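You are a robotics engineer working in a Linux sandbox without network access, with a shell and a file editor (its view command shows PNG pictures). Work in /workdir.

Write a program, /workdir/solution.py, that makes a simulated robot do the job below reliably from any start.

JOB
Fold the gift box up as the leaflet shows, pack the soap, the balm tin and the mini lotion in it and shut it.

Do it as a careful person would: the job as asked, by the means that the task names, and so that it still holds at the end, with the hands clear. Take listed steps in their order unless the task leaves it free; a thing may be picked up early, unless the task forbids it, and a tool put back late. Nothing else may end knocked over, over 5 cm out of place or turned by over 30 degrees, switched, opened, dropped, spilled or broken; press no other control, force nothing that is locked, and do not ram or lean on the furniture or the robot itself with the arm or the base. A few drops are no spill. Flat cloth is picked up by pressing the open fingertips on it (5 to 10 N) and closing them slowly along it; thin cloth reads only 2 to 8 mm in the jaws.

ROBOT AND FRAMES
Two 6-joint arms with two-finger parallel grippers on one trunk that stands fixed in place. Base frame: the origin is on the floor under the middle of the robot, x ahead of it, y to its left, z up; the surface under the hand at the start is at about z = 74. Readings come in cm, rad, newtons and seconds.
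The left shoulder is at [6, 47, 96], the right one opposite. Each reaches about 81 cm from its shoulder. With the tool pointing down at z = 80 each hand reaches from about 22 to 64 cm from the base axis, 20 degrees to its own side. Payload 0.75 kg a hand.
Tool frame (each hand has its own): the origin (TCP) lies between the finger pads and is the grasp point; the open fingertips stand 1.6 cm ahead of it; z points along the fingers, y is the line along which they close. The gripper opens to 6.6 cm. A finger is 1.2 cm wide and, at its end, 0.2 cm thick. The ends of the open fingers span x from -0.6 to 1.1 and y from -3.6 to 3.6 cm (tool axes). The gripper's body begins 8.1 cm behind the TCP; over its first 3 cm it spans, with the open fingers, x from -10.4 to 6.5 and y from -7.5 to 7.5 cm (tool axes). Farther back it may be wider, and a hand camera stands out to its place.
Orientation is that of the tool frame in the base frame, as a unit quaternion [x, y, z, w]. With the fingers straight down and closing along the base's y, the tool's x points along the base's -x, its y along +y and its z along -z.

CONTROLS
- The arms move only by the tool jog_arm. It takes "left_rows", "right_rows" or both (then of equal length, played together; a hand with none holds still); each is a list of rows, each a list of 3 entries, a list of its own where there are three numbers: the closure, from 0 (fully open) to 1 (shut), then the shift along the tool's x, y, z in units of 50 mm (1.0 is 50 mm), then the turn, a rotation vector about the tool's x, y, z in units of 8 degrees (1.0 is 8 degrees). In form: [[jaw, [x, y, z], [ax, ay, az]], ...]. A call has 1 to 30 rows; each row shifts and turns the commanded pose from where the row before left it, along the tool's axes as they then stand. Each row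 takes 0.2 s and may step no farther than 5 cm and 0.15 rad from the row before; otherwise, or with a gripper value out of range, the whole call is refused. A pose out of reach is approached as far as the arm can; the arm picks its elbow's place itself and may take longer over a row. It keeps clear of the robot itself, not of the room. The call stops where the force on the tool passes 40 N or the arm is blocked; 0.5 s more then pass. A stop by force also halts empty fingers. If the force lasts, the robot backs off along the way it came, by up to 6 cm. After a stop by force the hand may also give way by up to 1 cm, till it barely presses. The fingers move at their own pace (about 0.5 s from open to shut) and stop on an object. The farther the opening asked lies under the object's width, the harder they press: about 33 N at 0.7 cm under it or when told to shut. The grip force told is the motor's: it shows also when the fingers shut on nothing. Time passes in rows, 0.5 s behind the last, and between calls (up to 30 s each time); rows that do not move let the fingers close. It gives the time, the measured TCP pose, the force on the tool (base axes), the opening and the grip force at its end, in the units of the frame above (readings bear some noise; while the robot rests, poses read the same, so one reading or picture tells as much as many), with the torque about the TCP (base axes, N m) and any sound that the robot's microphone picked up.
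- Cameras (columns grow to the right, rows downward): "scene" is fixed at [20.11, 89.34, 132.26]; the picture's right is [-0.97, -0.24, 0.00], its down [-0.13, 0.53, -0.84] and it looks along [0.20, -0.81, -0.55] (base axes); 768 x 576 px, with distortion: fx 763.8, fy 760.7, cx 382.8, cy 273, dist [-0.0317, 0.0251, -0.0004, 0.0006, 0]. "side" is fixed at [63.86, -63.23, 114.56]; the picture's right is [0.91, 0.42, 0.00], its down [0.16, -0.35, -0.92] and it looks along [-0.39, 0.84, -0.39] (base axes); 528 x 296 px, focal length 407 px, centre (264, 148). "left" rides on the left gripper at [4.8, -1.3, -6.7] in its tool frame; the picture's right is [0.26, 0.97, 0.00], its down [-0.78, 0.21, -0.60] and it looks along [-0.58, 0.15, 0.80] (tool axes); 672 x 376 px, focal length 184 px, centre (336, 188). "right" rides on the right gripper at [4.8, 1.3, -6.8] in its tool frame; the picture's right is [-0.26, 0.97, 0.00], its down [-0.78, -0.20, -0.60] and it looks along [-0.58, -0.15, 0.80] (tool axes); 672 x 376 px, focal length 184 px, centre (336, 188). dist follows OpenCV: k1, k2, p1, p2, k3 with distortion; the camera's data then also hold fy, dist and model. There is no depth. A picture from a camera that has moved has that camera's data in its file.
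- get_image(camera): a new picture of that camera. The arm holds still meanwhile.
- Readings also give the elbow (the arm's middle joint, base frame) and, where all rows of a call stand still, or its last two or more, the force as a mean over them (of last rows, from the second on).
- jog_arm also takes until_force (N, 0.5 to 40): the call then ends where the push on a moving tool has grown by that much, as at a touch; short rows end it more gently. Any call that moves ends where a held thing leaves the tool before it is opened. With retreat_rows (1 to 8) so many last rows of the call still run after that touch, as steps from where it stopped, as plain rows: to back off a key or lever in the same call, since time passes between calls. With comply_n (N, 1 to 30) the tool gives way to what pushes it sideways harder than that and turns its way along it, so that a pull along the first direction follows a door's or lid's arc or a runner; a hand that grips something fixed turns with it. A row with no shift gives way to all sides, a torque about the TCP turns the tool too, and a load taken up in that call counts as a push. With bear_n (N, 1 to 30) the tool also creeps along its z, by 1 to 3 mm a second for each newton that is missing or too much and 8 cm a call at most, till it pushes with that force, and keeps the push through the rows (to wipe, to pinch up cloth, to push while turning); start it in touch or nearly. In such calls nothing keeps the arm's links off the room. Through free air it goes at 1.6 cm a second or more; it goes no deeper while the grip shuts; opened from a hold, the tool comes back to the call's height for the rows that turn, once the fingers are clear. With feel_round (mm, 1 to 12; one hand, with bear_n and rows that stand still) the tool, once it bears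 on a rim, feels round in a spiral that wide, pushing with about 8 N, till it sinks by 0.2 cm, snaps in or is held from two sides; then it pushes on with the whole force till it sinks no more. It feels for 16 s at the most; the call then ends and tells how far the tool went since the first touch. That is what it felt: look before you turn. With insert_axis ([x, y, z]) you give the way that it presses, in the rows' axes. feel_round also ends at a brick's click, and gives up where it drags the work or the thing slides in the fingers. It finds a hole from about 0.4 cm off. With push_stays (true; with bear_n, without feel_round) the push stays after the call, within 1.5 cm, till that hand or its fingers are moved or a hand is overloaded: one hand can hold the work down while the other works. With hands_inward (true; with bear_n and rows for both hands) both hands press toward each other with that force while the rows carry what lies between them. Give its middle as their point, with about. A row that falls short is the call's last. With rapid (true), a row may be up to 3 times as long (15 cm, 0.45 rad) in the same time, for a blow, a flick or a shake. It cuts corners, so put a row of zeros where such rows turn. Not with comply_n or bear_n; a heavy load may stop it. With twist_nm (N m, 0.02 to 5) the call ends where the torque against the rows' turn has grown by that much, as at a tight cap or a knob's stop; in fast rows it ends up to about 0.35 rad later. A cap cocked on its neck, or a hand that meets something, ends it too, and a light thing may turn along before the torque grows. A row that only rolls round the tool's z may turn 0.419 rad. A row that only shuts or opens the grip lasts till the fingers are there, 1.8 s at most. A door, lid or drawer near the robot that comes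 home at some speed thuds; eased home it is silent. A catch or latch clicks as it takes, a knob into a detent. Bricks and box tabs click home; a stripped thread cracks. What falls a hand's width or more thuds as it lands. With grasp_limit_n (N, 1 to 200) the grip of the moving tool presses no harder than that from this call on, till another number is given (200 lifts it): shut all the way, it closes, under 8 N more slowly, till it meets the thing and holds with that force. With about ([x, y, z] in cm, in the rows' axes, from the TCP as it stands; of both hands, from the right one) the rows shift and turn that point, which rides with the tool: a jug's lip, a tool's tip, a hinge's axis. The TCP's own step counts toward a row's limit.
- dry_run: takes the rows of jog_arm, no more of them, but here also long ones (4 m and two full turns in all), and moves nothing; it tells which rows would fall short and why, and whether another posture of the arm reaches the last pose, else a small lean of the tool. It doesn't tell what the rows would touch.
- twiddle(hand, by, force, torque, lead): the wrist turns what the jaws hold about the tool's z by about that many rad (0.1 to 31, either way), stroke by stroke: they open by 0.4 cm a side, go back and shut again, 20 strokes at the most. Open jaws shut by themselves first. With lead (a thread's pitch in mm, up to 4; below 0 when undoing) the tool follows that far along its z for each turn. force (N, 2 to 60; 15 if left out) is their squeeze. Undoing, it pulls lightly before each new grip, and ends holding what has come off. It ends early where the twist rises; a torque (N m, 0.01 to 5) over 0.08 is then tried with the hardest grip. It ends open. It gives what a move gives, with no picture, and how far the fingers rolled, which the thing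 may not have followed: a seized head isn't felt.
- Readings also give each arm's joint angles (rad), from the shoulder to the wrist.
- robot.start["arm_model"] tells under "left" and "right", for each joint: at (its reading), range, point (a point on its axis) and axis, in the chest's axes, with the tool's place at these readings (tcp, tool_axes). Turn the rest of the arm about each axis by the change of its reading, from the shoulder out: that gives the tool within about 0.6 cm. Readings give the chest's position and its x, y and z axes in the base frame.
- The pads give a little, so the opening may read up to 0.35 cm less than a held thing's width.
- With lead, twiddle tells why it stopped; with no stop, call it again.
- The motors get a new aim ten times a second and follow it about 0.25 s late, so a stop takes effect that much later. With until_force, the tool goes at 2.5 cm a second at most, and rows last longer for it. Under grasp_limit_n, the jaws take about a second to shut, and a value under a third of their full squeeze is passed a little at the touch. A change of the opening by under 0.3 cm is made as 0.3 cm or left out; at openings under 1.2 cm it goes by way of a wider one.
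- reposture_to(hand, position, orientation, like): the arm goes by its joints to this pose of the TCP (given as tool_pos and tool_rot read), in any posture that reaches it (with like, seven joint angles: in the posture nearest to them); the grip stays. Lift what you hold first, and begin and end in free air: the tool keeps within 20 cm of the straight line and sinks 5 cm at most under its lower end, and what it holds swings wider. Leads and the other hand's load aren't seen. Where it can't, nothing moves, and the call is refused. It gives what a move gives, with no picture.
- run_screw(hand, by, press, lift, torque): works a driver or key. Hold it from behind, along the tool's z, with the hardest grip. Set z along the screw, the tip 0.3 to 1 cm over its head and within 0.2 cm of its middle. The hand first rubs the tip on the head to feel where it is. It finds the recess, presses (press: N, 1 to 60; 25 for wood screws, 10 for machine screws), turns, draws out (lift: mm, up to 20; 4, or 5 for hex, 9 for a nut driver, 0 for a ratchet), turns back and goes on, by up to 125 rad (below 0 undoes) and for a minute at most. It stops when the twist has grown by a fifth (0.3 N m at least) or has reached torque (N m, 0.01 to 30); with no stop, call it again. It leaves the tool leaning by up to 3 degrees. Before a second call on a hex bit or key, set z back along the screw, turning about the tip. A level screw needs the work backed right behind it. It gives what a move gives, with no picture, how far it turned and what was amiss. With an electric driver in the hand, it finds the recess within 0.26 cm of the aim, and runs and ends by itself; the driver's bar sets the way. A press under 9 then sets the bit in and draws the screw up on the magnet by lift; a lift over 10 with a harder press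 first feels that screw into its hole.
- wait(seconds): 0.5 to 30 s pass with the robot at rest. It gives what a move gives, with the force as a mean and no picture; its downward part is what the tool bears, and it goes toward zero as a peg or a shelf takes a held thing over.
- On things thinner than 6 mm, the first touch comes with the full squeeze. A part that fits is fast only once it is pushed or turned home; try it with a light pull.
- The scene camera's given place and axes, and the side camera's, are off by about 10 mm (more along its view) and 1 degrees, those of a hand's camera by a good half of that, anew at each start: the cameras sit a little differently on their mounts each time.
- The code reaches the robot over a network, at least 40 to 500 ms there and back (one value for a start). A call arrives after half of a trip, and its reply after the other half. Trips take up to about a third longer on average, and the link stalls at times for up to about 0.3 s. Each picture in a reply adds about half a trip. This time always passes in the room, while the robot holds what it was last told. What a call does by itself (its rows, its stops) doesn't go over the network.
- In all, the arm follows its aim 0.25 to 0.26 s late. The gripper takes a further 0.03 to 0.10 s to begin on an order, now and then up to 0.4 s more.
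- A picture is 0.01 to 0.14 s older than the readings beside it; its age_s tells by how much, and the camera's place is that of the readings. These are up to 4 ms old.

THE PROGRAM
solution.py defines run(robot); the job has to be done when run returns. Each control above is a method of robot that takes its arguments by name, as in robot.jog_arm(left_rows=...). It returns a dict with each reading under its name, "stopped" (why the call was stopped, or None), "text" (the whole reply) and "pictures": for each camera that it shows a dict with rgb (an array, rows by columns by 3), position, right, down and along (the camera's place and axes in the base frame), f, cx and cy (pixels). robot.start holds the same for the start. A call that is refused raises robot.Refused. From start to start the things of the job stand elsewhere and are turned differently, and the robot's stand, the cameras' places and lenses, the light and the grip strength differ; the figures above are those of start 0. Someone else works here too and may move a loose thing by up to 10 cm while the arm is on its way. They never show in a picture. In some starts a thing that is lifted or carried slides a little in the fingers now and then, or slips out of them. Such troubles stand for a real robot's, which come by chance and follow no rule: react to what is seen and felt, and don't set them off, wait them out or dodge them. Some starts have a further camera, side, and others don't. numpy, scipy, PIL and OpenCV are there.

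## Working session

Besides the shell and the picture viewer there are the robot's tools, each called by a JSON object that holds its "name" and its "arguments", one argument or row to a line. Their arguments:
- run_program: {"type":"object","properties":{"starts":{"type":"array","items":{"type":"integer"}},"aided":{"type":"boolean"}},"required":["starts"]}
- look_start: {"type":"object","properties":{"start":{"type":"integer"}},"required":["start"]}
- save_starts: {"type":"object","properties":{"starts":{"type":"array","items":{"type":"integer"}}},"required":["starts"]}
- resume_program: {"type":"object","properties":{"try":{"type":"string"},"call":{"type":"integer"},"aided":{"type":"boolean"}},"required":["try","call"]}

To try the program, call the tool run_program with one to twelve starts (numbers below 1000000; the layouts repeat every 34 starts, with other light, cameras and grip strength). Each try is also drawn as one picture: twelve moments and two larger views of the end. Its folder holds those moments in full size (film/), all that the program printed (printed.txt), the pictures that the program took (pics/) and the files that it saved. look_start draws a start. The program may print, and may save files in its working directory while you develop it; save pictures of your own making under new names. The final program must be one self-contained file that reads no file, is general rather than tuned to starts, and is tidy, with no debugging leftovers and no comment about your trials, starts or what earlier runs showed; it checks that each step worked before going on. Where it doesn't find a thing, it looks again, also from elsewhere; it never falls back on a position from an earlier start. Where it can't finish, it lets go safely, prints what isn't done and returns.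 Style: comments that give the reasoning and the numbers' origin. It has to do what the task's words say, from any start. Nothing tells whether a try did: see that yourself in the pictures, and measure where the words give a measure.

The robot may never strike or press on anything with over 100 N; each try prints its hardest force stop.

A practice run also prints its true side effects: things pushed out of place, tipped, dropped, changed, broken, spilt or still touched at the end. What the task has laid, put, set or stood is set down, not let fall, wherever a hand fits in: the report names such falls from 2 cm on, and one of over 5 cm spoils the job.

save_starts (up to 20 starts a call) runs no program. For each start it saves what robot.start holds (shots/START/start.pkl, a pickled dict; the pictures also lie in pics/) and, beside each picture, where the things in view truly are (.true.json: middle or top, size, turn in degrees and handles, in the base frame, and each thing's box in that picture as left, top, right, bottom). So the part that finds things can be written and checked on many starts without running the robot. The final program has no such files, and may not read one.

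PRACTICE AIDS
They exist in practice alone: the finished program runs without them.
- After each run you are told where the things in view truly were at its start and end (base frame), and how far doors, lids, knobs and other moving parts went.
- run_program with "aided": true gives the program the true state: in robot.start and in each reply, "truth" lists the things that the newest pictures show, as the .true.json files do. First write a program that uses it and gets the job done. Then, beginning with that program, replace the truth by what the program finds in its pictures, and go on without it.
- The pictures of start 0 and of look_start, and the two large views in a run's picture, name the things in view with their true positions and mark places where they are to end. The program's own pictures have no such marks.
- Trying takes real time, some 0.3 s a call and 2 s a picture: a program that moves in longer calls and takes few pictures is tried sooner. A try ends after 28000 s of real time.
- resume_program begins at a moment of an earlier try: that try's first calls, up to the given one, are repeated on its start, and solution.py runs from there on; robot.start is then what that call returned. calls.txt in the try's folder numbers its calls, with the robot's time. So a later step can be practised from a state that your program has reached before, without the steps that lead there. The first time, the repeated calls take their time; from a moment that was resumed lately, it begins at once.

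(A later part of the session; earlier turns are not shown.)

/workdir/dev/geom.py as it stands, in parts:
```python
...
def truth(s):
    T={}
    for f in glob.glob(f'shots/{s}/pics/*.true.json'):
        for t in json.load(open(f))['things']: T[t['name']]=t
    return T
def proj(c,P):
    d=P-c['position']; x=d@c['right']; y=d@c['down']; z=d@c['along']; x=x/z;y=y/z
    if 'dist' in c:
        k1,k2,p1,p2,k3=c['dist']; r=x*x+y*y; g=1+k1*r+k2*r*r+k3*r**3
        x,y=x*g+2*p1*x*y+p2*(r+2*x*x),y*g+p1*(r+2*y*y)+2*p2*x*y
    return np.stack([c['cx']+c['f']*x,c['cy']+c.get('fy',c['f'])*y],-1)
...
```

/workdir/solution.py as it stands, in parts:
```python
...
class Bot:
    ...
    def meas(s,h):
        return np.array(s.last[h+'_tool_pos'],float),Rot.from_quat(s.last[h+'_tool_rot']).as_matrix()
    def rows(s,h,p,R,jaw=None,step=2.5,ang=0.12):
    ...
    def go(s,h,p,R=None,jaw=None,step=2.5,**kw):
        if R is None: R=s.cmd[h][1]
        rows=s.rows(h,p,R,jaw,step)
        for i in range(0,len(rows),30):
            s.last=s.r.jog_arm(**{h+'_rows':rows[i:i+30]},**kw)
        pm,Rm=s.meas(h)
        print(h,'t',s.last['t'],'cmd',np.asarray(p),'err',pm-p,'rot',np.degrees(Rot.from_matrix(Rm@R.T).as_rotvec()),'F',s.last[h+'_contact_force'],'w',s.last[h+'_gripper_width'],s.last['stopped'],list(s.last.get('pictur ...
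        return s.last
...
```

View /workdir/pics/blank.png

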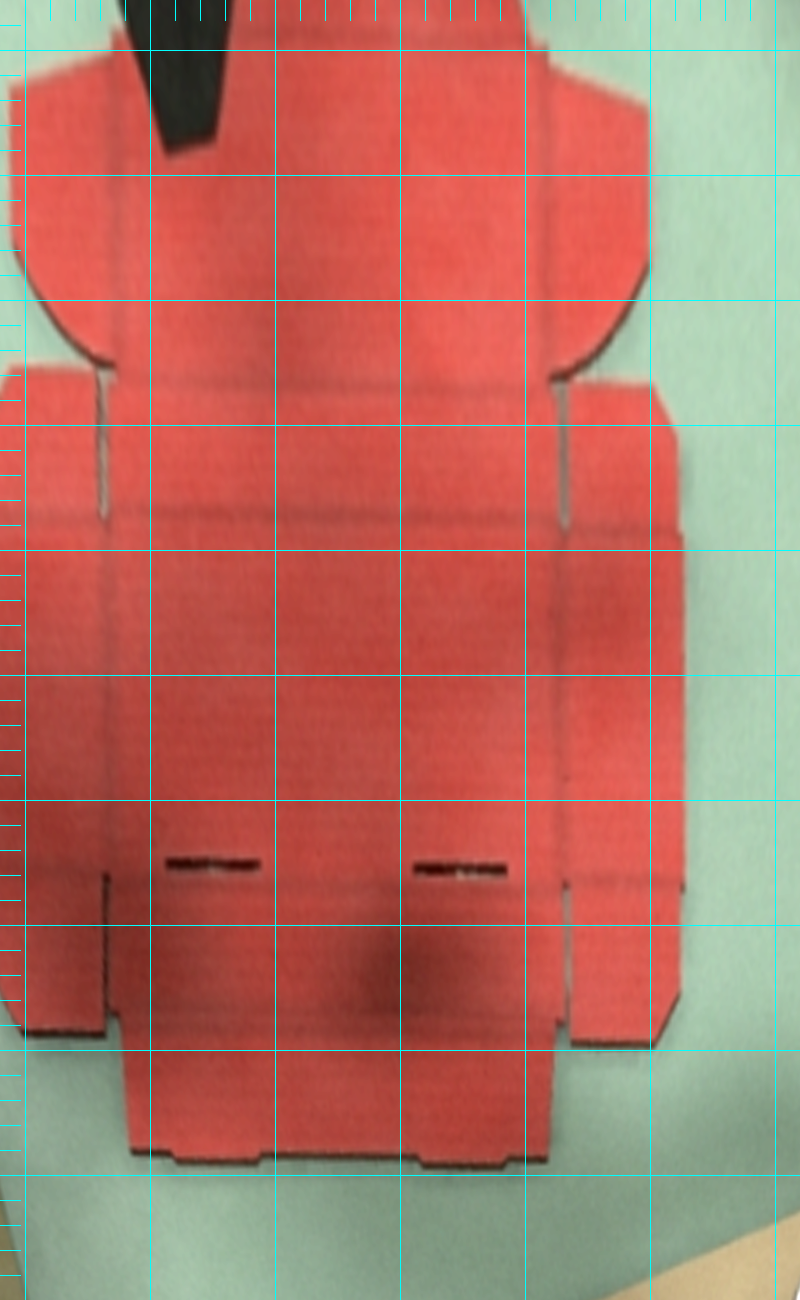

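```bash
cd /workdir; cat > dev/geom2.py <<'EOF'
import sys; sys.path.insert(0,'dev')
from geom import *
def rect(s,res=0.04):
    T=truth(s); b=T['gift box']; a=np.radians(b['yaw']); R=np.array([[np.cos(a),-np.sin(a),0],[np.sin(a),np.cos(a),0],[0,0,1]]); c=np.array(b['centre']); c[2]=74
    d=pickle.load(open(f'shots/{s}/start.pkl','rb')); cam=d['pictures']['scene']
    yy,xx=np.mgrid[34:-22:-res,-18:18:res]
    P=np.stack([xx,yy,0*xx+.25],-1)@R.T+c
    uv=proj(cam,P).astype(np.float32)
    return cv2.remap(cam['rgb'][...,::-1].copy(),uv[...,0],uv[...,1],cv2.INTER_CUBIC)
red=lambda im:((im[...,2].astype(np.float32)-im[...,1])/(im.astype(np.float32).sum(2)+20)).clip(0,.2)
a=rect(33)
src=np.float32([[107,515],[565,525],[106,876],[567,885],[116,30],[548,43]])+50
dst=np.float32([[-8.65,6.9],[8.65,6.9],[-8.65,-6.9],[8.65,-6.9],[-8.17,24.5],[8.17,24.5]]); dst=np.c_[(dst[:,0]+18)*25,(34-dst[:,1])*25]
H,_=cv2.findHomography(src,dst); ref=cv2.warpPerspective(a,H,(900,1400))
out=[]
for s in [33,3,7,9,11,15,19,21,22,26,27,28,30,24,13,4,17,31]:
    im=rect(s); W=np.eye(3,dtype=np.float32)
    try:
      for sg,mode in((6,cv2.MOTION_AFFINE),(3,cv2.MOTION_HOMOGRAPHY),(1,cv2.MOTION_HOMOGRAPHY)):
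        f=lambda x:cv2.GaussianBlur(cv2.resize(red(x),None,fx=.25,fy=.25,interpolation=cv2.INTER_AREA),(0,0),sg)
        cc,w=cv2.findTransformECC(f(ref),f(im),W[:2].copy() if mode==cv2.MOTION_AFFINE else W,mode,(3,200,1e-6)); W[:len(w)]=w
    except Exception as e: continue
    S=np.diag([4,4,1.]); W=S@W@np.linalg.inv(S)
    if cc>0.95: out.append(cv2.warpPerspective(im,W,(900,1400),flags=cv2.WARP_INVERSE_MAP+cv2.INTER_CUBIC))
print(len(out)); m=np.median(out,0).astype(np.uint8)
mask=(cv2.GaussianBlur(red(m),(0,0),1)>.1).astype(np.uint8)
cs,_=cv2.findContours(mask,cv2.RETR_LIST,cv2.CHAIN_APPROX_NONE)
for c in cs:
    if cv2.contourArea(c)>100: 
        p=cv2.approxPolyDP(c,2.2,True)[:,0]; print([(round(x/25-18,2),round(34-y/25,2)) for x,y in p.tolist()])
cv2.imwrite('pics/blank.png',cv2.resize(np.clip(m*1.5,0,255).astype(np.uint8),None,fx=.7,fy=.7))
EOF
python3 dev/geom2.py
```

```text
16
[(4.76, -6.44), (4.84, -6.24), (6.2, -6.36), (5.96, -6.48)]
[(3.12, -6.32), (4.16, -6.24), (4.36, -6.4), (3.24, -6.48)]
[(-6.36, -6.32), (-3.76, -6.24), (-3.36, -6.4), (-4.28, -6.48)]
[(-6.16, 27.88), (-6.48, 27.48), (-7.36, 24.52), (-8.08, 23.92), (-8.12, 23.56), (-8.56, 23.24), (-11.6, 22.08), (-11.88, 21.68), (-11.96, 16.64), (-10.32, 13.56), (-9.52, 12.76), (-8.88, 12.32), (-8.4, 12.24), (-8.2, 11.92), (-8.64, 11.32), (-8.8, 11.92), (-9.04, 12.08), (-11.88, 12.04), (-12.24, 11.64), (-13.08, 9.8), (-13.08, 6.88), (-13.28, 5.92), (-13.4, -6.52), (-13.24, -7.0), (-13.2, -10.92), (-12.48, -12.44), (-12.16, -12.8), (-9.32, -12.8), (-8.84, -11.96), (-8.52, -12.12), (-8.4, -12.48), (-8.16, -17.08), (-7.88, -17.32), (-6.72, -17.36), (-6.08, -17.68), (-3.56, -17.68), (-2.72, -17.36), (2.48, -17.36), (3.52, -17.72), (6.16, -17.68), (6.72, -17.4), (7.72, -17.4), (8.0, -17.24), (8.08, -17.0),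 (8.28, -12.52), (8.4, -12.16), (8.72, -12.0), (9.0, -12.68), (9.32, -12.84), (11.96, -12.84), (12.36, -12.52), (13.2, -10.52), (13.12, -7.0), (13.32, -6.44), (13.2, 6.32), (13.0, 6.92), (12.96, 10.08), (12.24, 11.56), (11.84, 12.0), (8.88, 11.96), (8.64, 11.04), (8.48, 11.56), (8.12, 11.92), (8.28, 12.24), (9.36, 12.76), (10.24, 13.64), (11.08, 14.88), (11.8, 16.28), (11.8, 21.92), (11.32, 22.24), (8.08, 23.56), (7.92, 24.12), (7.4, 24.4), (6.52, 27.44), (6.2, 27.92)]
[(15.92, 33.56), (15.92, 33.16), (16.36, 32.96), (16.48, 32.36), (16.76, 32.24), (16.8, 33.52)]
```

View /workdir/pics/blank.png

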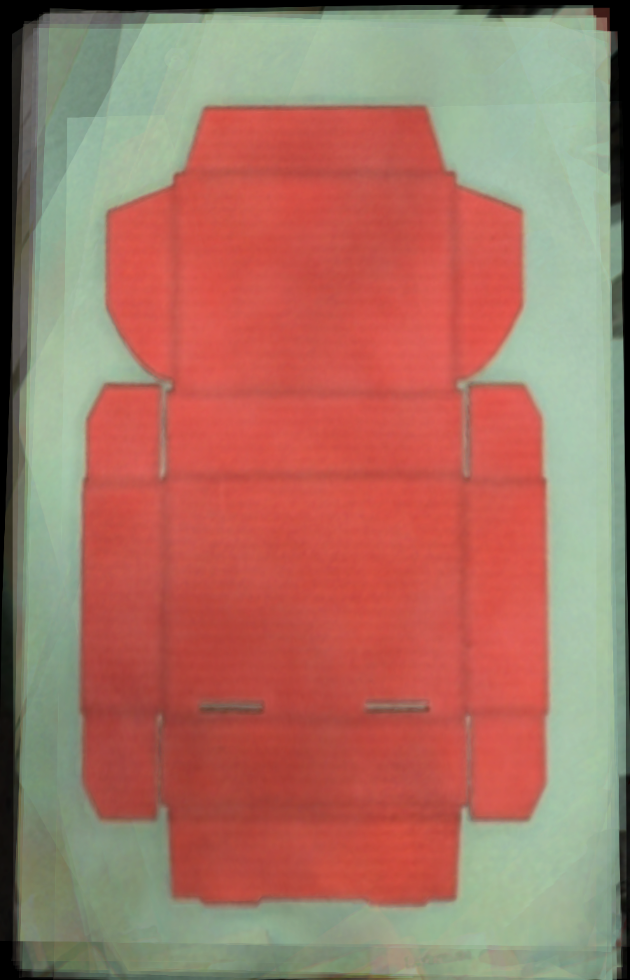

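```bash
cd /workdir
cat > dev/lib0.py <<'EOF'
import numpy as np, cv2, pickle, math
from scipy.spatial.transform import Rotation as Rot
np.set_printoptions(precision=2, suppress=True, linewidth=200)
def unit(v):
    v=np.asarray(v,float); return v/np.linalg.norm(v)
def frame(z,x):
    z=unit(z); x=np.asarray(x,float); x=unit(x-z*(x@z)); return np.column_stack([x,np.cross(z,x),z])
def framey(z,y):
    z=unit(z); y=np.asarray(y,float); y=unit(y-z*(y@z)); return np.column_stack([np.cross(y,z),y,z])
def rz(deg): return Rot.from_euler('z',deg,degrees=True).as_matrix()
V=lambda *a:np.array(a,float)
class Bot:
    def __init__(s,robot):
        s.r=robot; s.last=robot.start
        s.cmd={h:s.meas(h) for h in ('left','right')}
        s.jaw={h:(0.0 if s.last[h+'_gripper_width']>3 else 1.0) for h in ('left','right')}
        s.T={}; s.upd(); s.log=[]
    def upd(s):
        for t in s.last.get('truth',[]) or []: s.T[t['name'].replace('gift box ','')]=t
    def box(s):
        b=s.T['gift box']; c=V(*b['centre']); c[2]=74
        return c,rz(b['yaw'])
    def ang(s):
        return ' '.join(f"{''.join(w[0] for w in t['name'].split()[2:])}={t['now']:.0f}" for t in s.last.get('truth',[]) if 'now' in t and abs(t['now'])>0.5)
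    def meas(s,h):
        return np.array(s.last[h+'_tool_pos'],float),Rot.from_quat(s.last[h+'_tool_rot']).as_matrix()
    def rows(s,h,p,R,jaw=None,step=2.5,ang=0.13):
        p0,R0=s.cmd[h]
        if jaw is not None: s.jaw[h]=jaw
        w=Rot.from_matrix(R0.T@R).as_rotvec(); d=np.asarray(p,float)-p0
        n=max(1,int(math.ceil(max(np.linalg.norm(d)/step,np.linalg.norm(w)/ang))))
        out=[]
        for i in range(n):
            Ri=R0@Rot.from_rotvec(w*i/n).as_matrix()
            out.append([s.jaw[h],list(Ri.T@d/n/5),list(w/n/math.radians(8))])
        s.cmd[h]=(np.asarray(p,float),R)
        return out
    def send(s,h,rows,tag='',**kw):
        for i in range(0,len(rows),30):
            s.last=s.r.jog_arm(**{h+'_rows':rows[i:i+30]},**kw)
            if s.last['stopped']: break
        s.upd(); s.show(h,tag)
    def show(s,h,tag=''):
        pm,Rm=s.meas(h); p,R=s.cmd[h]; b=s.T['gift box']
        extra=[l for l in s.last['text'].split('\n') if not l.startswith(('t:','left_','right_','chest','left joints','right joints'))]
        print(tag,h[0],s.last['t'],'p',pm,'e',pm-p,'r',np.degrees(Rot.from_matrix(Rm@R.T).as_rotvec()).round(1),'F',s.last[h+'_contact_force'],s.last['stopped'] or '',b['centre'],b['yaw'],b['tilt'],s.ang(),extra or '')
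    def go(s,h,p,R=None,jaw=None,step=2.5,tag='',**kw):
        if R is None: R=s.cmd[h][1]
        s.send(h,s.rows(h,p,R,jaw,step),tag,**kw)
    def pic(s,c):
        r=s.r.get_image(camera=c)
        if 'truth' in r: s.last['truth']=r['truth']; s.upd()
        return r['pictures'][c]
EOF
cat > dev/e2.py <<'EOF'
def run(robot):
    b=Bot(robot)
    cam=robot.start['pictures']['scene']; print(cam['position'])
    # gripper portraits
    p=V(36,-12,100)
    v=unit(p-cam['position']); z=unit(V(0,0,-1)-v*(-v[2]))
    b.go('left',[36,32,100],frame([0,0,-1],[-1,0,0]))
    b.go('right',p,frame([0,0,-1],[-1,0,0])); b.pic('scene')
    for x in (np.cross(v,z),):
        if x[0]>0: x=-x
        R=frame(z,x)
        b.go('right',p,R); b.pic('scene')
        R2=R@rz(90)
        b.go('right',p,R2); b.pic('scene')
        b.go('right',p,R2,jaw=1); b.go('right',p,R2,jaw=1); b.pic('scene'); b.pic('right')
        print(b.last['text'])
    r=robot.dry_run(right_rows=[[1,[0,0,0],[0,0,0]]]); print(r)
    r=robot.dry_run(right_rows=[[1,[0,0,8],[0,0,0]]]); print(r['text'])
EOF
cat dev/lib0.py dev/e2.py > solution.py; cat shots/33/pics/000_scene.json;  cat shots/30/pics/000_scene.json;cat shots/7/pics/000_scene.json
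```

```text
{"position": [27.03, -67.03, 131.62], "right": [0.9841, -0.1777, 0.0], "down": [-0.1, -0.5537, -0.8267], "along": [0.1469, 0.8136, -0.5626], "f": 779.3, "cx": 382.8, "cy": 273.0, "fy": 776.2, "dist": [-0.0317, 0.0251, -0.0004, 0.0006, 0], "model": "radial", "age_s": 0.045}{"position": [-3.27, -36.05, 151.09], "right": [0.5976, -0.8018, 0.0], "down": [-0.5787, -0.4313, -0.6921], "along": [0.5549, 0.4136, -0.7218], "f": 779.5, "cx": 382.8, "cy": 273.0, "fy": 776.4, "dist": [-0.0317, 0.0251, -0.0004, 0.0006, 0], "model": "radial", "age_s": 0.086}{"position": [-12.87, -45.49, 144.72], "right": [0.6858, -0.7278, 0.0], "down": [-0.4633, -0.4366, -0.7712], "along": [0.5613, 0.5289, -0.6366], "f": 779.5, "cx": 382.8, "cy": 273.0, "fy": 776.4, "dist": [-0.0317, 0.0251, -0.0004, 0.0006, 0], "model": "radial", "age_s": 0.025}
```

{"name": "run_program", "arguments": {
  "starts": [33],
  "aided": true
}}

```text
start 33: the program ran to its end; ended at 11 s after 13 calls; force stops 0; side effects: none; picture: runs/004_start33/film.png
truly, at the start (base frame, cm): gift box middle [36.6, 10.9, 74.1], turned -13.0 degrees; soap middle [41.5, -20.7, 75.9], turned 107.0 degrees; gift box inside top [36.7, 11.1, 74.3], turned -13.0 degrees; balm tin middle [50.0, -18.1, 75.8], turned 91.0 degrees; mini lotion middle [58.8, -17.5, 75.9], turned -174.0 degrees; gift box front wall middle [34.5, 1.8, 74.1], turned to -0.0 degrees (shut 90.0, open 0.0); gift box left side middle [25.9, 13.5, 74.1], turned to 0.0 degrees (shut 90.0, open 0.0); gift box wall top middle [33.8, -0.8, 74.1], turned to -0.0 degrees (shut 90.0, open 0.0); gift box back wall middle [38.8, 20.0, 74.1], turned to -0.0 degrees (shut 90.0, open 0.0); gift box left front ear middle [23.7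, 4.2, 74.1], turned to -0.0 degrees (shut 90.0, open 0.0); gift box inner wall middle [33.2, -3.5, 74.1], turned to 0.0 degrees (shut 90.0, open 0.0); gift box left back ear middle [28.0, 22.5, 74.1], turned to 0.0 degrees (shut 90.0, open 0.0); gift box right side middle [47.4, 8.4, 74.1], turned to 0.0 degrees (shut 90.0, open 0.0); gift box right front ear middle [45.2, -0.9, 74.1], turned to -0.0 degrees (shut 90.0, open 0.0); gift box right back ear middle [49.5, 17.4, 74.1], turned to 0.0 degrees (shut 90.0, open 0.0); gift box lid middle [40.8, 28.5, 74.1], turned to -0.0 degrees (shut 90.0, open 0.0)
truly, at the end (base frame, cm): gift box middle [36.6, 10.9, 74.1], turned -13.0 degrees; soap middle [41.5, -20.7, 75.9], turned 107.0 degrees; gift box inside top [36.7, 11.1, 74.3], turned -13.0 degrees; balm tin middle [50.0, -18.1, 75.8], turned 91.0 degrees; mini lotion middle [58.8, -17.5, 75.9], turned -174.0 degrees; gift box left lid wing middle [31.2, 31.1, 74.1], turned to 0.0 degrees (shut 90.0, open 0.0); gift box lid middle [40.8, 28.5, 74.1], turned to -0.0 degrees (shut 90.0, open 0.0); gift box inner wall middle [33.2, -3.5, 74.1], turned to 0.0 degrees (shut 90.0, open 0.0); gift box lid flap middle [42.7, 36.7, 74.1], turned to 0.0 degrees (shut 90.0, open 0.0); gift box wall top middle [33.8, -0.8, 74.1], turned to -0.0 degrees (shut 90.0, open 0.0); gift box left back ear middle [28.0, 22.5, 74.1], turned to 0.0 degrees (shut 90.0, open 0.0); gift box back wall middle [38.8, 20.0, 74.1], turned to -0.0 degrees (shut 90.0, open 0.0); gift box front wall middle [34.5, 1.8, 74.1], turned to -0.0 degrees (shut 90.0, open 0.0); gift box right front ear middle [45.2, -0.9, 74.1], turned to -0.0 degrees (shut 90.0, open 0.0); gift box right lid wing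 middle [50.6, 26.5, 74.1], turned to 0.0 degrees (shut 90.0, open 0.0); parts board middle [50.2, -19.1, 74.4], turned 101.0 degrees
truly, parts that move: gift box front wall turns from 90 (shut) to 0 (open) degrees: -0 at the start, -0 to -0 on the way, -0 at the end; gift box left side turns from 90 (shut) to 0 (open) degrees: 0 at the start, 0 to 0 on the way, 0 at the end; gift box wall top turns from 90 (shut) to 0 (open) degrees: -0 at the start, -0 to -0 on the way, -0 at the end; gift box back wall turns from 90 (shut) to 0 (open) degrees: -0 at the start, -0 to -0 on the way, -0 at the end; gift box left front ear turns from 90 (shut) to 0 (open) degrees: -0 at the start, -0 to -0 on the way, -0 at the end; gift box inner wall turns from 90 (shut) to 0 (open) degrees: 0 at the start, 0 to 0 on the way, 0 at the end; gift box left back ear turns from 90 (shut) to 0 (open) degrees: 0 at the start, 0 to 0 on the way, 0 at the end; gift box right side turns from 90 (shut) to 0 (open) degrees: 0 at the start, 0 to 0 on the way, 0 at the end
]}, {'name': 'gift box inside', 'top': [36.7, 11.1, 74.3], 'size': [14.6, 10.1], 'yaw': -13.0}, {'name': 'balm tin', 'centre': [50.0, -18.1, 75.8], 'size': [4.9, 4.9, 2.0], 'yaw': 91.0, 'tilt': 0, 'foot_top_z': [74.8, 76.8]}, {'name': 'mini lotion', 'centre': [58.8, -17.5, 75.9], 'size': [3.8, 10.1, 2.2], 'yaw': -174.0, 'tilt': 0, 'foot_top_z': [74.7, 77.0]}, {'name': 'gift box left lid wing', 'centre': [31.2, 31.1, 74.1], 'handles': [[30.1, 32.6, 74.1]], 'moves': 'turns', 'axis': [0.23, 0.97, 0.0], 'pivot': [32.8, 30.4, 74.1], 'now': 0.0, 'shut_open': [90.0, 0.0]}, {'name': 'gift box lid', 'centre': [40.8, 28.5, 74.1], 'moves': 'turns', 'axis': [0.97, -0.23, 0.0], 'pivot': [39.3, 22.3, 74.1], 'now': -0.0, 'shut_open': [90.0, 0.0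]}, {'name': 'gift box inner wall', 'centre': [33.2, -3.5, 74.1], 'handles': [[32.9, -5.0, 74.1]], 'moves': 'turns', 'axis': [-0.97, 0.23, 0.0], 'pivot': [33.8, -1.1, 74.1], 'now': 0.0, 'shut_open': [90.0, 0.0]}, {'name': 'gift box lid flap', 'centre': [42.7, 36.7, 74.1], 'handles': [[43.0, 37.9, 74.1]], 'moves': 'turns', 'axis': [0.97, -0.23, 0.0], 'pivot': [42.3, 34.8, 74.1], 'now': 0.0, 'shut_open': [90.0, 0.0]}, {'name': 'gift box wall top', 'centre': [33.8, -0.8, 74.1], 'moves': 'turns', 'axis': [-0.97, 0.23, 0.0], 'pivot': [33.9, -0.5, 74.1], 'now': -0.0, 'shut_open': [90.0, 0.0]}, {'name': 'gift box left back ear', 'centre': [28.0, 22.5, 74.1], 'handles': [[29.4, 24.3, 74.1]], 'moves': 'turns', 'axis': [0.97, -0.23, 0.0], 'pivot': [27.3, 19.9, 74.1], 'now': 0.0, 'shut_open': [90.0, 0.0]}, {'name': 'gift box back wall', 'centre': [38.8, 20.0, 74.1], 'moves': 'turns', 'axis': [0.97, -0.23, 0.0], 'pivot': [38.2, 17.6, 74.1], 'now': -0.0, 'shut_open': [90.0, 0.0]}, {'name': 'gift box front wall', 'centre': [34.5, 1.8, 74.1], 'moves': 'turns', 'axis': [-0.97, 0.23, 0.0], 'pivot': [35.0, 4.2, 74.1], 'now': -0.0, 'shut_open': [90.0, 0.0]}, {'name': 'gift box right front ear', 'centre': [45.2, -0.9, 74.1], 'handles': [[44.3, -3.0, 74.1]], 'moves': 'turns', 'axis': [-0.97, 0.23, 0.0], 'pivot': [45.9, 2.0, 74.1], 'now': -0.0, 'shut_open': [90.0, 0.0]}, {'name': 'gift box right lid wing', 'centre': [50.6, 26.5, 74.1], 'handles': [[52.2, 27.3, 74.1]], 'moves': 'turns', 'axis': [-0.23, -0.97, 0.0], 'pivot': [48.8, 26.7, 74.1], 'now': 0.0, 'shut_open': [90.0, 0.0]}, {'name': 'parts board', 'centre': [50.2, -19.1, 74.4], 'size': [14.0, 25.6, 0.8], 'yaw': 101.0, 'tilt': 0, 'foot_top_z': [74.0, 74.8]}], 'pictures': {}}
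every row is in reach
```

```bash
cd /workdir; cut -c1-250 runs/004_start33/printed.txt | head -9; python3 -c "
import cv2,glob,numpy as np
fs=sorted(glob.glob('runs/004*/pics/*_scene.png'))[1:]
ims=[cv2.resize((255*(cv2.imread(f)/255.)**.55).astype(np.uint8)[:330,130:530],None,fx=1.6,fy=1.6) for f in fs]
cv2.imwrite('pics/a.png',np.vstack([np.hstack(ims[i:i+2]) for i in (0,2)]))
"
```

```text
[ 27.03 -67.03 131.62]
 l 2.4 p [35.99 31.76 99.82] e [-0.01 -0.24 -0.18] r [-0.1  0.5  0.5] F [2.9, -2.0, 0.7]  [36.6, 10.9, 74.1] -13.0 0  
 r 3.6 p [ 35.77 -12.02 100.11] e [-0.23 -0.02  0.11] r [-0.1  0.3 -0.1] F [-2.9, -3.8, -1.0]  [36.6, 10.9, 74.1] -13.0 0  
 r 5.3 p [ 36.08 -12.04 100.15] e [ 0.08 -0.04  0.15] r [0.4 0.3 0.2] F [-3.3, -5.3, -1.6]  [36.6, 10.9, 74.1] -13.0 0  
 r 8.7 p [ 36.12 -12.03 100.06] e [ 0.12 -0.03  0.06] r [-0.   0.1  0.2] F [-1.8, -1.4, -1.0]  [36.6, 10.9, 74.1] -13.0 0  
 r 9.9 p [ 36.13 -11.93  99.9 ] e [ 0.13  0.07 -0.1 ] r [ 0.1  0.  -0.1] F [1.6, 3.9, 1.7]  [36.6, 10.9, 74.1] -13.0 0  
 r 10.7 p [ 36.12 -11.93  99.9 ] e [ 0.12  0.07 -0.1 ] r [ 0.1  0.  -0.1] F [1.9, 3.0, 0.9]  [36.6, 10.9, 74.1] -13.0 0  
t: 10.7
left_tool_pos: [35.95, 31.83, 99.81]
```

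View /workdir/pics/a.png

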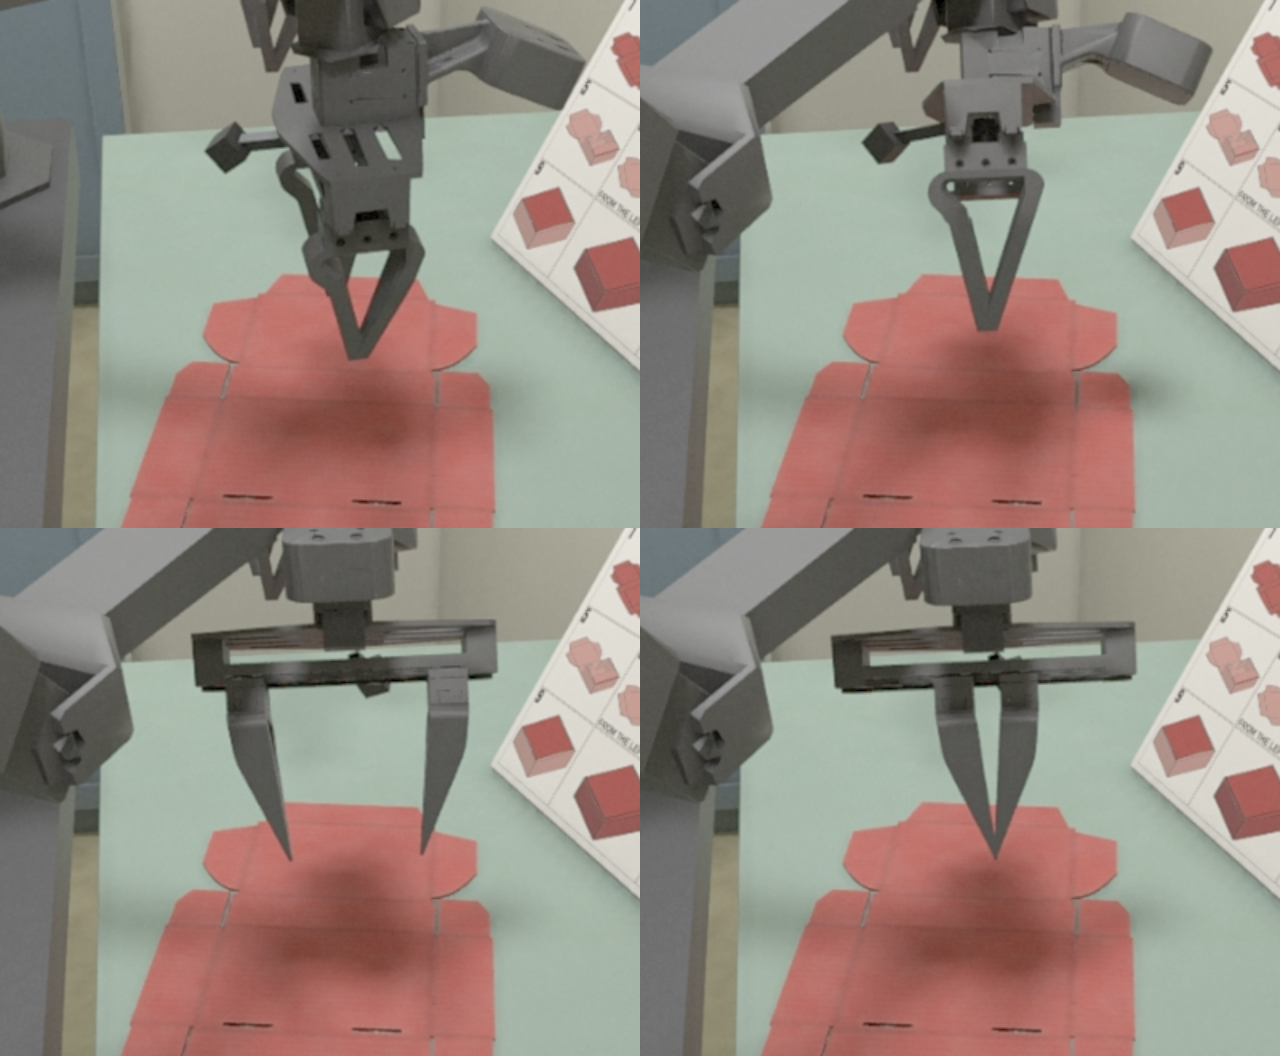

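```bash
cd /workdir
python3 - <<'EOF'
s=open('dev/lib0.py').read()
s=s.replace("class Bot:","""_log=open('log.txt','w')
def log(*a): print(*a,file=_log,flush=True)
def tilt_frame(lean,deg,xdir=None,ydir=None):
    lean=unit(lean); z=V(0,0,-1)*math.cos(math.radians(deg))-lean*math.sin(math.radians(deg))
    return frame(z,xdir) if xdir is not None else framey(z,ydir)
class Bot:""").replace("        print(tag,h[0]","        log(tag,h[0]")
s+='''    def tip(s,h,q,R,P,**kw):
        s.go(h,np.asarray(q)-R@P,R,**kw)
    def tipat(s,h,P):
        p,R=s.meas(h); return p+R@P
'''
open('dev/lib0.py','w').write(s)
EOF
cat > dev/e3.py <<'EOF'
def run(robot):
    b=Bot(robot); c,B=b.box(); W=lambda x,y,z:c+B@V(x,y,z); X,Y=B[:,0],B[:,1]
    b.go('left',[36,32,100],frame([0,0,-1],[-1,0,0]))
    lean=unit(V(6,-47,74)-c); Rr=tilt_frame(lean,40,xdir=lean); P=V(.25,0,1.6)
    b.tip('right',W(-1,-5,4),Rr,P,jaw=1); b.pic('scene'); b.pic('right')
    for z in (1.5,1,.5,0,-.5,-1,-1.5): b.tip('right',W(-1,-5,z),Rr,P,tag=f'hold{z}'); log('   tip',(b.tipat('right',P)-c)@B)
    Rl=tilt_frame(X,10,xdir=-Y); sg=np.sign(Rl[:,1]@X); P=V(.25,3.35*sg,1.6)
    b.tip('left',W(15,3,8),Rl,P); b.pic('left')
    for z in (2,1,.5,0,-.5): b.tip('left',W(15,3,z),Rl,P,tag=f'down{z}'); log('   tip',(b.tipat('left',P)-c)@B)
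    b.pic('left')
    for x in (14,13.5,13,12.5): b.tip('left',W(x,3,-.3),Rl,P,tag=f'in{x}'); log('   tip',(b.tipat('left',P)-c)@B)
    b.pic('left')
    for a in (5,10,15,20,30,45,60,75,90):
        r=3.9; b.tip('left',W(8.65+r*math.cos(math.radians(a)),3,r*math.sin(math.radians(a))),Rl,P,tag=f'arc{a}'); log('   tip',(b.tipat('left',P)-c)@B)
        if a in (20,90): b.pic('left'); b.pic('scene')
EOF
cat dev/lib0.py dev/e3.py > solution.py
```

```text
(no output)
```

{"name": "run_program", "arguments": {
  "starts": [33],
  "aided": true
}}

```text
start 33: the program ran to its end; ended at 30 s after 37 calls; force stops 0; side effects: gift is still touched; picture: runs/005_start33/film.png
truly, at the start (base frame, cm): gift box middle [36.6, 10.9, 74.1], turned -13.0 degrees; soap middle [41.5, -20.7, 75.9], turned 107.0 degrees; gift box inside top [36.7, 11.1, 74.3], turned -13.0 degrees; balm tin middle [50.0, -18.1, 75.8], turned 91.0 degrees; mini lotion middle [58.8, -17.5, 75.9], turned -174.0 degrees; gift box front wall middle [34.5, 1.8, 74.1], turned to -0.0 degrees (shut 90.0, open 0.0); gift box left side middle [25.9, 13.5, 74.1], turned to 0.0 degrees (shut 90.0, open 0.0); gift box wall top middle [33.8, -0.8, 74.1], turned to -0.0 degrees (shut 90.0, open 0.0); gift box back wall middle [38.8, 20.0, 74.1], turned to -0.0 degrees (shut 90.0, open 0.0); gift box left front ear middle [23.7, 4.2, 74.1], turned to -0.0 degrees (shut 90.0, open 0.0); gift box inner wall middle [33.2, -3.5, 74.1], turned to 0.0 degrees (shut 90.0, open 0.0); gift box left back ear middle [28.0, 22.5, 74.1], turned to 0.0 degrees (shut 90.0, open 0.0); gift box right side middle [47.4, 8.4, 74.1], turned to 0.0 degrees (shut 90.0, open 0.0); gift box right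 front ear middle [45.2, -0.9, 74.1], turned to -0.0 degrees (shut 90.0, open 0.0); gift box right back ear middle [49.5, 17.4, 74.1], turned to 0.0 degrees (shut 90.0, open 0.0); gift box lid middle [40.8, 28.5, 74.1], turned to -0.0 degrees (shut 90.0, open 0.0)
truly, at the end (base frame, cm): gift box middle [36.2, 12.4, 74.1], turned -10.0 degrees; soap middle [41.5, -20.7, 75.9], turned 107.0 degrees; gift box inside top [36.2, 12.6, 74.3], turned -10.0 degrees; balm tin middle [50.0, -18.1, 75.8], turned 91.0 degrees; mini lotion middle [58.8, -17.5, 75.9], turned -174.0 degrees; gift box front wall middle [34.6, 3.2, 74.2], turned to 0.1 degrees (shut 90.0, open 0.0); gift box right side middle [47.1, 10.5, 74.1], turned to 0.0 degrees (shut 90.0, open 0.0); gift box wall top middle [34.2, 0.5, 74.2], turned to -0.0 degrees (shut 90.0, open 0.0); gift box left front ear middle [23.7, 4.9, 74.2], turned to 0.0 degrees (shut 90.0, open 0.0); gift box inner wall middle [33.7, -2.2, 74.2], turned to -0.0 degrees (shut 90.0, open 0.0); gift box left side middle [25.3, 14.3, 74.2], turned to 0.1 degrees (shut 90.0, open 0.0); gift box right back ear middle [48.7, 19.7, 74.2], turned to 0.0 degrees (shut 90.0, open 0.0); gift box back wall middle [37.8, 21.6, 74.1], turned to 0.0 degrees (shut 90.0, open 0.0); gift box right front ear middle [45.5, 1.2, 74.2], turned to 0.0 degrees (shut 90.0, open 0.0); gift box left back ear middle [26.9, 23.4, 74.2], turned to 0.0 degrees (shut 90.0, open 0.0); gift box right lid wing middle [49.2, 28.8, 74.2], turned to 0.0 degrees (shut 90.0, open 0.0)
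truly, parts that move: gift box front wall turns from 90 (shut) to 0 (open) degrees: -0 at the start, -0 to 0.1 on the way, 0.1 at the end; gift box left side turns from 90 (shut) to 0 (open) degrees: 0 at the start, 0 to 0.1 on the way, 0.1 at the end; gift box wall top turns from 90 (shut) to 0 (open) degrees: -0 at the start, -0 to -0 on the way, -0 at the end; gift box back wall turns from 90 (shut) to 0 (open) degrees: -0 at the start, -0 to -0 on the way, 0 at the end; gift box left front ear turns from 90 (shut) to 0 (open) degrees: -0 at the start, -0 to -0 on the way, 0 at the end; gift box inner wall turns from 90 (shut) to 0 (open) degrees: 0 at the start, 0 to 0 on the way, -0 at the end; gift box left back ear turns from 90 (shut) to 0 (open) degrees: 0 at the start, 0 to 0 on the way, 0 at the end; gift box right side turns from 90 (shut) to 0 (open) degrees: 0 at the start, 0 to 8.9 on the way, 0 at the end
```

```bash
cd /workdir; cat $(ls -d runs/*|tail -1)/log.txt | cut -c1-220
```

```text
 l 2.4 p [35.97 31.78 99.81] e [-0.03 -0.22 -0.19] r [-0.2  0.5  0.5] F [2.9, -1.8, 0.7]  [36.6, 10.9, 74.1] -13.0 0  
 r 5.8 p [34.24  5.13 79.49] e [ 0.13 -0.38  0.1 ] r [-0.7 -0.1 -0.1] F [-2.0, -4.7, 1.3]  [36.6, 10.9, 74.1] -13.0 0  
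hold1.5 r 6.8 p [34.29  5.19 76.99] e [ 0.18 -0.32  0.1 ] r [-0.7 -0.1 -0.1] F [-1.0, -3.5, 1.9]  [36.6, 10.9, 74.1] -13.0 0  
   tip [-0.74 -5.29  1.6 ]
hold1 r 7.6 p [34.3   5.21 76.48] e [ 0.19 -0.3   0.09] r [-0.6 -0.2 -0.1] F [-1.4, -2.6, 2.4]  [36.6, 10.9, 74.1] -13.0 0  
   tip [-0.74 -5.27  1.09]
hold0.5 r 8.4 p [34.3   5.25 75.99] e [ 0.19 -0.26  0.1 ] r [-0.6 -0.2 -0.2] F [-2.0, -3.2, 1.5]  [36.6, 10.9, 74.1] -13.0 0  
   tip [-0.74 -5.23  0.6 ]
hold0 r 9.2 p [34.36  5.45 75.78] e [ 0.25 -0.06  0.39] r [-0.2 -0.2 -0.3] F [-1.4, -2.9, 3.7]  [36.7, 11.0, 74.2] -13.0 0  
   tip [-0.73 -5.01  0.39]
hold-0.5 r 10.0 p [34.46  5.66 75.78] e [0.35 0.15 0.89] r [ 0.2 -0.6 -0. ] F [-1.8, -5.5, 7.7]  [36.8, 11.2, 74.1] -13.0 0  
   tip [-0.68 -4.77  0.4 ]
hold-1 r 10.8 p [34.57  5.87 75.75] e [0.46 0.36 1.36] r [ 1. -1. -0.] F [-1.6, -6.6, 9.6]  [36.8, 11.5, 74.1] -13.0 0  
   tip [-0.61 -4.52  0.38]
hold-1.5 r 11.5 p [34.71  6.14 75.73] e [0.6  0.63 1.84] r [ 1.4 -1.3 -0. ] F [-2.4, -5.4, 12.7]  [37.0, 11.8, 74.1] -13.0 0  
   tip [-0.53 -4.21  0.37]
 l 14.5 p [49.07 11.4  84.27] e [0.07 0.03 0.11] r [-0.1  0.1 -0. ] F [-5.1, 3.6, -0.9]  [37.0, 11.8, 74.1] -13.0 0  
down2 l 15.8 p [49.27 11.11 78.88] e [ 0.27 -0.26  0.72] r [-0.6 -0.4  0.6] F [0.6, -0.8, 1.6]  [37.0, 11.8, 74.1] -13.0 0  
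   tip [15.34  2.82  2.75]
down1 l 16.6 p [49.22 11.14 77.88] e [ 0.22 -0.23  0.72] r [-0.6 -0.4  0.6] F [0.5, -0.7, 1.3]  [37.0, 11.8, 74.1] -13.0 0  
   tip [15.29  2.84  1.75]
down0.5 l 17.4 p [49.15 11.19 77.13] e [ 0.15 -0.18  0.47] r [-0.4 -0.1  0.6] F [-2.1, 2.5, 1.0]  [37.0, 11.8, 74.1] -13.0 0  
   tip [15.19  2.87  0.98]
down0 l 18.1 p [49.12 11.2  76.55] e [ 0.12 -0.17  0.39] r [-0.2 -0.1  0.5] F [-1.9, 1.8, 1.5]  [37.0, 11.8, 74.1] -13.0 0  
   tip [15.16  2.88  0.4 ]
down-0.5 l 18.9 p [49.17 11.17 76.22] e [ 0.17 -0.2   0.56] r [-0.3 -0.2  0.5] F [-2.0, 2.1, 3.0]  [37.0, 11.8, 74.1] -13.0 0  
   tip [15.22  2.86  0.08]
in14 l 19.9 p [48.78 11.41 76.19] e [ 0.75 -0.19  0.33] r [-0.9 -0.8  0.6] F [8.7, -6.5, 3.5]  [37.0, 11.8, 74.1] -13.0 0  
   tip [14.81  2.99  0.09]
in13.5 l 20.7 p [48.39 11.64 76.19] e [ 0.85 -0.07  0.33] r [-0.9 -0.8  0.7] F [9.0, -5.5, 3.1]  [37.0, 11.8, 74.1] -13.0 0  
   tip [14.38  3.13  0.09]
in13 l 21.5 p [47.92 11.88 76.18] e [0.87 0.06 0.32] r [-0.9 -0.8  0.7] F [8.9, -5.4, 2.5]  [37.0, 11.8, 74.1] -13.0 0  
   tip [13.87  3.26  0.08]
in12.5 l 22.4 p [47.73 12.01 76.17] e [1.16 0.08 0.31] r [-1.  -1.1  0.9] F [10.2, -5.1, 2.8]  [37.0, 11.9, 74.1] -13.0 0  
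   tip [13.67  3.35  0.08]
arc5 l 23.3 p [47.61 12.25 76.19] e [ 1.01  0.32 -0.31] r [-0.5 -0.8  0.7] F [10.2, -4.6, -0.7]  [36.8, 12.0, 74.1] -13.0 0  
   tip [13.48  3.57  0.08]
arc10 l 24.1 p [47.5  12.41 76.21] e [ 0.94  0.47 -0.62] r [-0.2 -0.4  0.9] F [9.0, -3.1, -1.9]  [36.7, 12.0, 74.1] -12.0 0  
   tip [13.32  3.72  0.08]
arc15 l 24.9 p [47.41 12.57 76.3 ] e [ 0.92  0.62 -0.87] r [ 0.  -0.4  0.8] F [9.6, -3.7, -2.9]  [36.6, 12.1, 74.1] -12.0 0 rs=1 
   tip [13.2   3.86  0.16]
arc20 l 25.6 p [47.33 12.73 76.58] e [ 0.94  0.75 -0.91] r [ 0.2 -0.2  1. ] F [11.0, -3.6, -3.1]  [36.5, 12.2, 74.1] -11.0 0 rs=4 
   tip [13.08  4.01  0.43]
arc30 l 26.7 p [47.15 12.9  77.  ] e [ 1.04  0.86 -1.11] r [ 0.3 -0.1  1.2] F [10.4, -3.7, -5.4]  [36.4, 12.3, 74.2] -11.0 0 rs=9 
   tip [12.86  4.15  0.84]
arc45 l 27.5 p [45.36 12.07 77.87] e [-0.14 -0.11 -1.05] r [ 0.3  0.7 -0.1] F [5.4, -3.9, -1.6]  [36.2, 12.4, 74.1] -10.0 0  
   tip [11.27  2.86  1.67]
arc60 l 28.3 p [44.76 12.48 78.45] e [ 0.04  0.12 -1.08] r [0.4 0.7 0.2] F [4.6, -3.3, -2.6]  [36.2, 12.4, 74.1] -10.0 0  
   tip [10.59  3.14  2.25]
arc75 l 29.1 p [43.88 12.62 78.99] e [ 0.08  0.05 -0.93] r [0.3 0.7 0. ] F [4.9, -3.9, -0.7]  [36.2, 12.4, 74.1] -10.0 0  
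   tip [9.7  3.07 2.79]
arc90 l 29.9 p [42.93 12.85 79.15] e [ 0.11  0.05 -0.91] r [0.3 0.7 0. ] F [4.3, -3.4, -1.7]  [36.2, 12.4, 74.1] -10.0 0  
   tip [8.72 3.08 2.95]
```

```bash
cd /workdir; cat > dev/kin.py <<'EOF'
L1=math.hypot(30,6); A1=math.atan2(6,30); L2=30.0; L3=19.98
SH={'left':V(6,47,96),'right':V(6,-47,96)}
SG={'left':V(-1,1,1,-1,1,-1),'right':V(1,1,1,1,1,1)}
R0=np.array([[0,0,1],[0,1,0],[-1,0,0.]])
def Rx(a): c,s=math.cos(a),math.sin(a); return np.array([[1,0,0],[0,c,-s],[0,s,c]])
def Ry(a): c,s=math.cos(a),math.sin(a); return np.array([[c,0,s],[0,1,0],[-s,0,c]])
def Rz(a): c,s=math.cos(a),math.sin(a); return np.array([[c,-s,0],[s,c,0],[0,0,1]])
def fk(h,q,jac=False):
    A=Rz(q[0]); el=SH[h]+A@V(L1*math.sin(q[1]+A1),0,L1*math.cos(q[1]+A1))
    F=A@Ry(q[1]+q[2]-math.pi/2); w=el+L2*F[:,0]; G=F@Rx(q[3]); H=G@Ry(q[4]); R=H@Rx(q[5])@R0; p=w+L3*R[:,2]
    if not jac: return p,R
    ax=[V(0,0,1),A[:,1],A[:,1],F[:,0],G[:,1],H[:,0]]; pt=[SH[h],SH[h],el,w,w,w]
    return p,R,np.array([np.r_[np.cross(a,p-o),a] for a,o in zip(ax,pt)]).T
def ik(h,p,R,like=None):
    w=p-L3*R[:,2]-SH[h]; r=math.hypot(w[0],w[1]); d=math.hypot(r,w[2])
    if d>L1+L2-1e-3: return None
    q0=math.atan2(w[1],w[0]); q1=math.atan2(r,w[2])-math.acos((L1*L1+d*d-L2*L2)/(2*L1*d))-A1
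    q2=math.pi-math.acos((L1*L1+L2*L2-d*d)/(2*L1*L2))+A1
    M=(Rz(q0)@Ry(q1+q2-math.pi/2)).T@R@R0.T
    q4=math.acos(np.clip(M[0,0],-1,1)); q3=math.atan2(M[1,0],-M[2,0]); q5=math.atan2(M[0,1],M[0,2])
    q=V(q0,q1,q2,q3,q4,q5)
    if like is not None:
        wr=lambda a:(a+math.pi)%(2*math.pi)-math.pi
        alt=V(q0,q1,q2,wr(q3+math.pi),-q4,wr(q5+math.pi))
        if np.abs(alt-like).sum()<np.abs(q-like).sum(): q=alt
    return q
def joints(h,rd): return V(*rd[h+'_joint angles'])[[0,1,3,4,5,6]]*SG[h]
EOF
cat > dev/e4.py <<'EOF'
def run(robot):
    b=Bot(robot); rng=np.random.default_rng(1); D=[]
    for h,o,park in (('left','right',V(25,-35,105)),('right','left',V(25,35,105))):
        b.go(o,park,frame([0,0,-1],[-1,0,0]))
        for k in range(7):
            while True:
                p=V(rng.uniform(30,44),rng.uniform(0,30) if h=='left' else rng.uniform(-25,10),rng.uniform(84,90))
                lean=unit((SH[h]-p)*V(1,1,0)); R=tilt_frame(rz(rng.uniform(-50,50))@lean,rng.uniform(0,40),xdir=rz(rng.uniform(-50,50))@lean)
                q=ik(h,p,R)
                if q is not None and q[2]>0.75 and q[4]>0.4: break
            b.go(h,p,R); D.append((h,b.cmd[h],dict(b.last),'big'))
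            for j in range(11):
                q2=q+rng.choice([-1,1],6)*V(.025,.03,.035,.05,.05,.06)*rng.uniform(0.2,1,6)
                b.go(h,*fk(h,q2)); D.append((h,b.cmd[h],dict(b.last),'small'))
                if j==5:
                    b.last=robot.wait(seconds=1.5); D.append((h,b.cmd[h],dict(b.last),'wait'))
                    pc=b.pic(h); D[-1][2]['pictures']={h:pc}
    pickle.dump(D,open('D.pkl','wb'))
EOF
cat dev/lib0.py dev/kin.py dev/e4.py > solution.py
```

```text
(no output)
```

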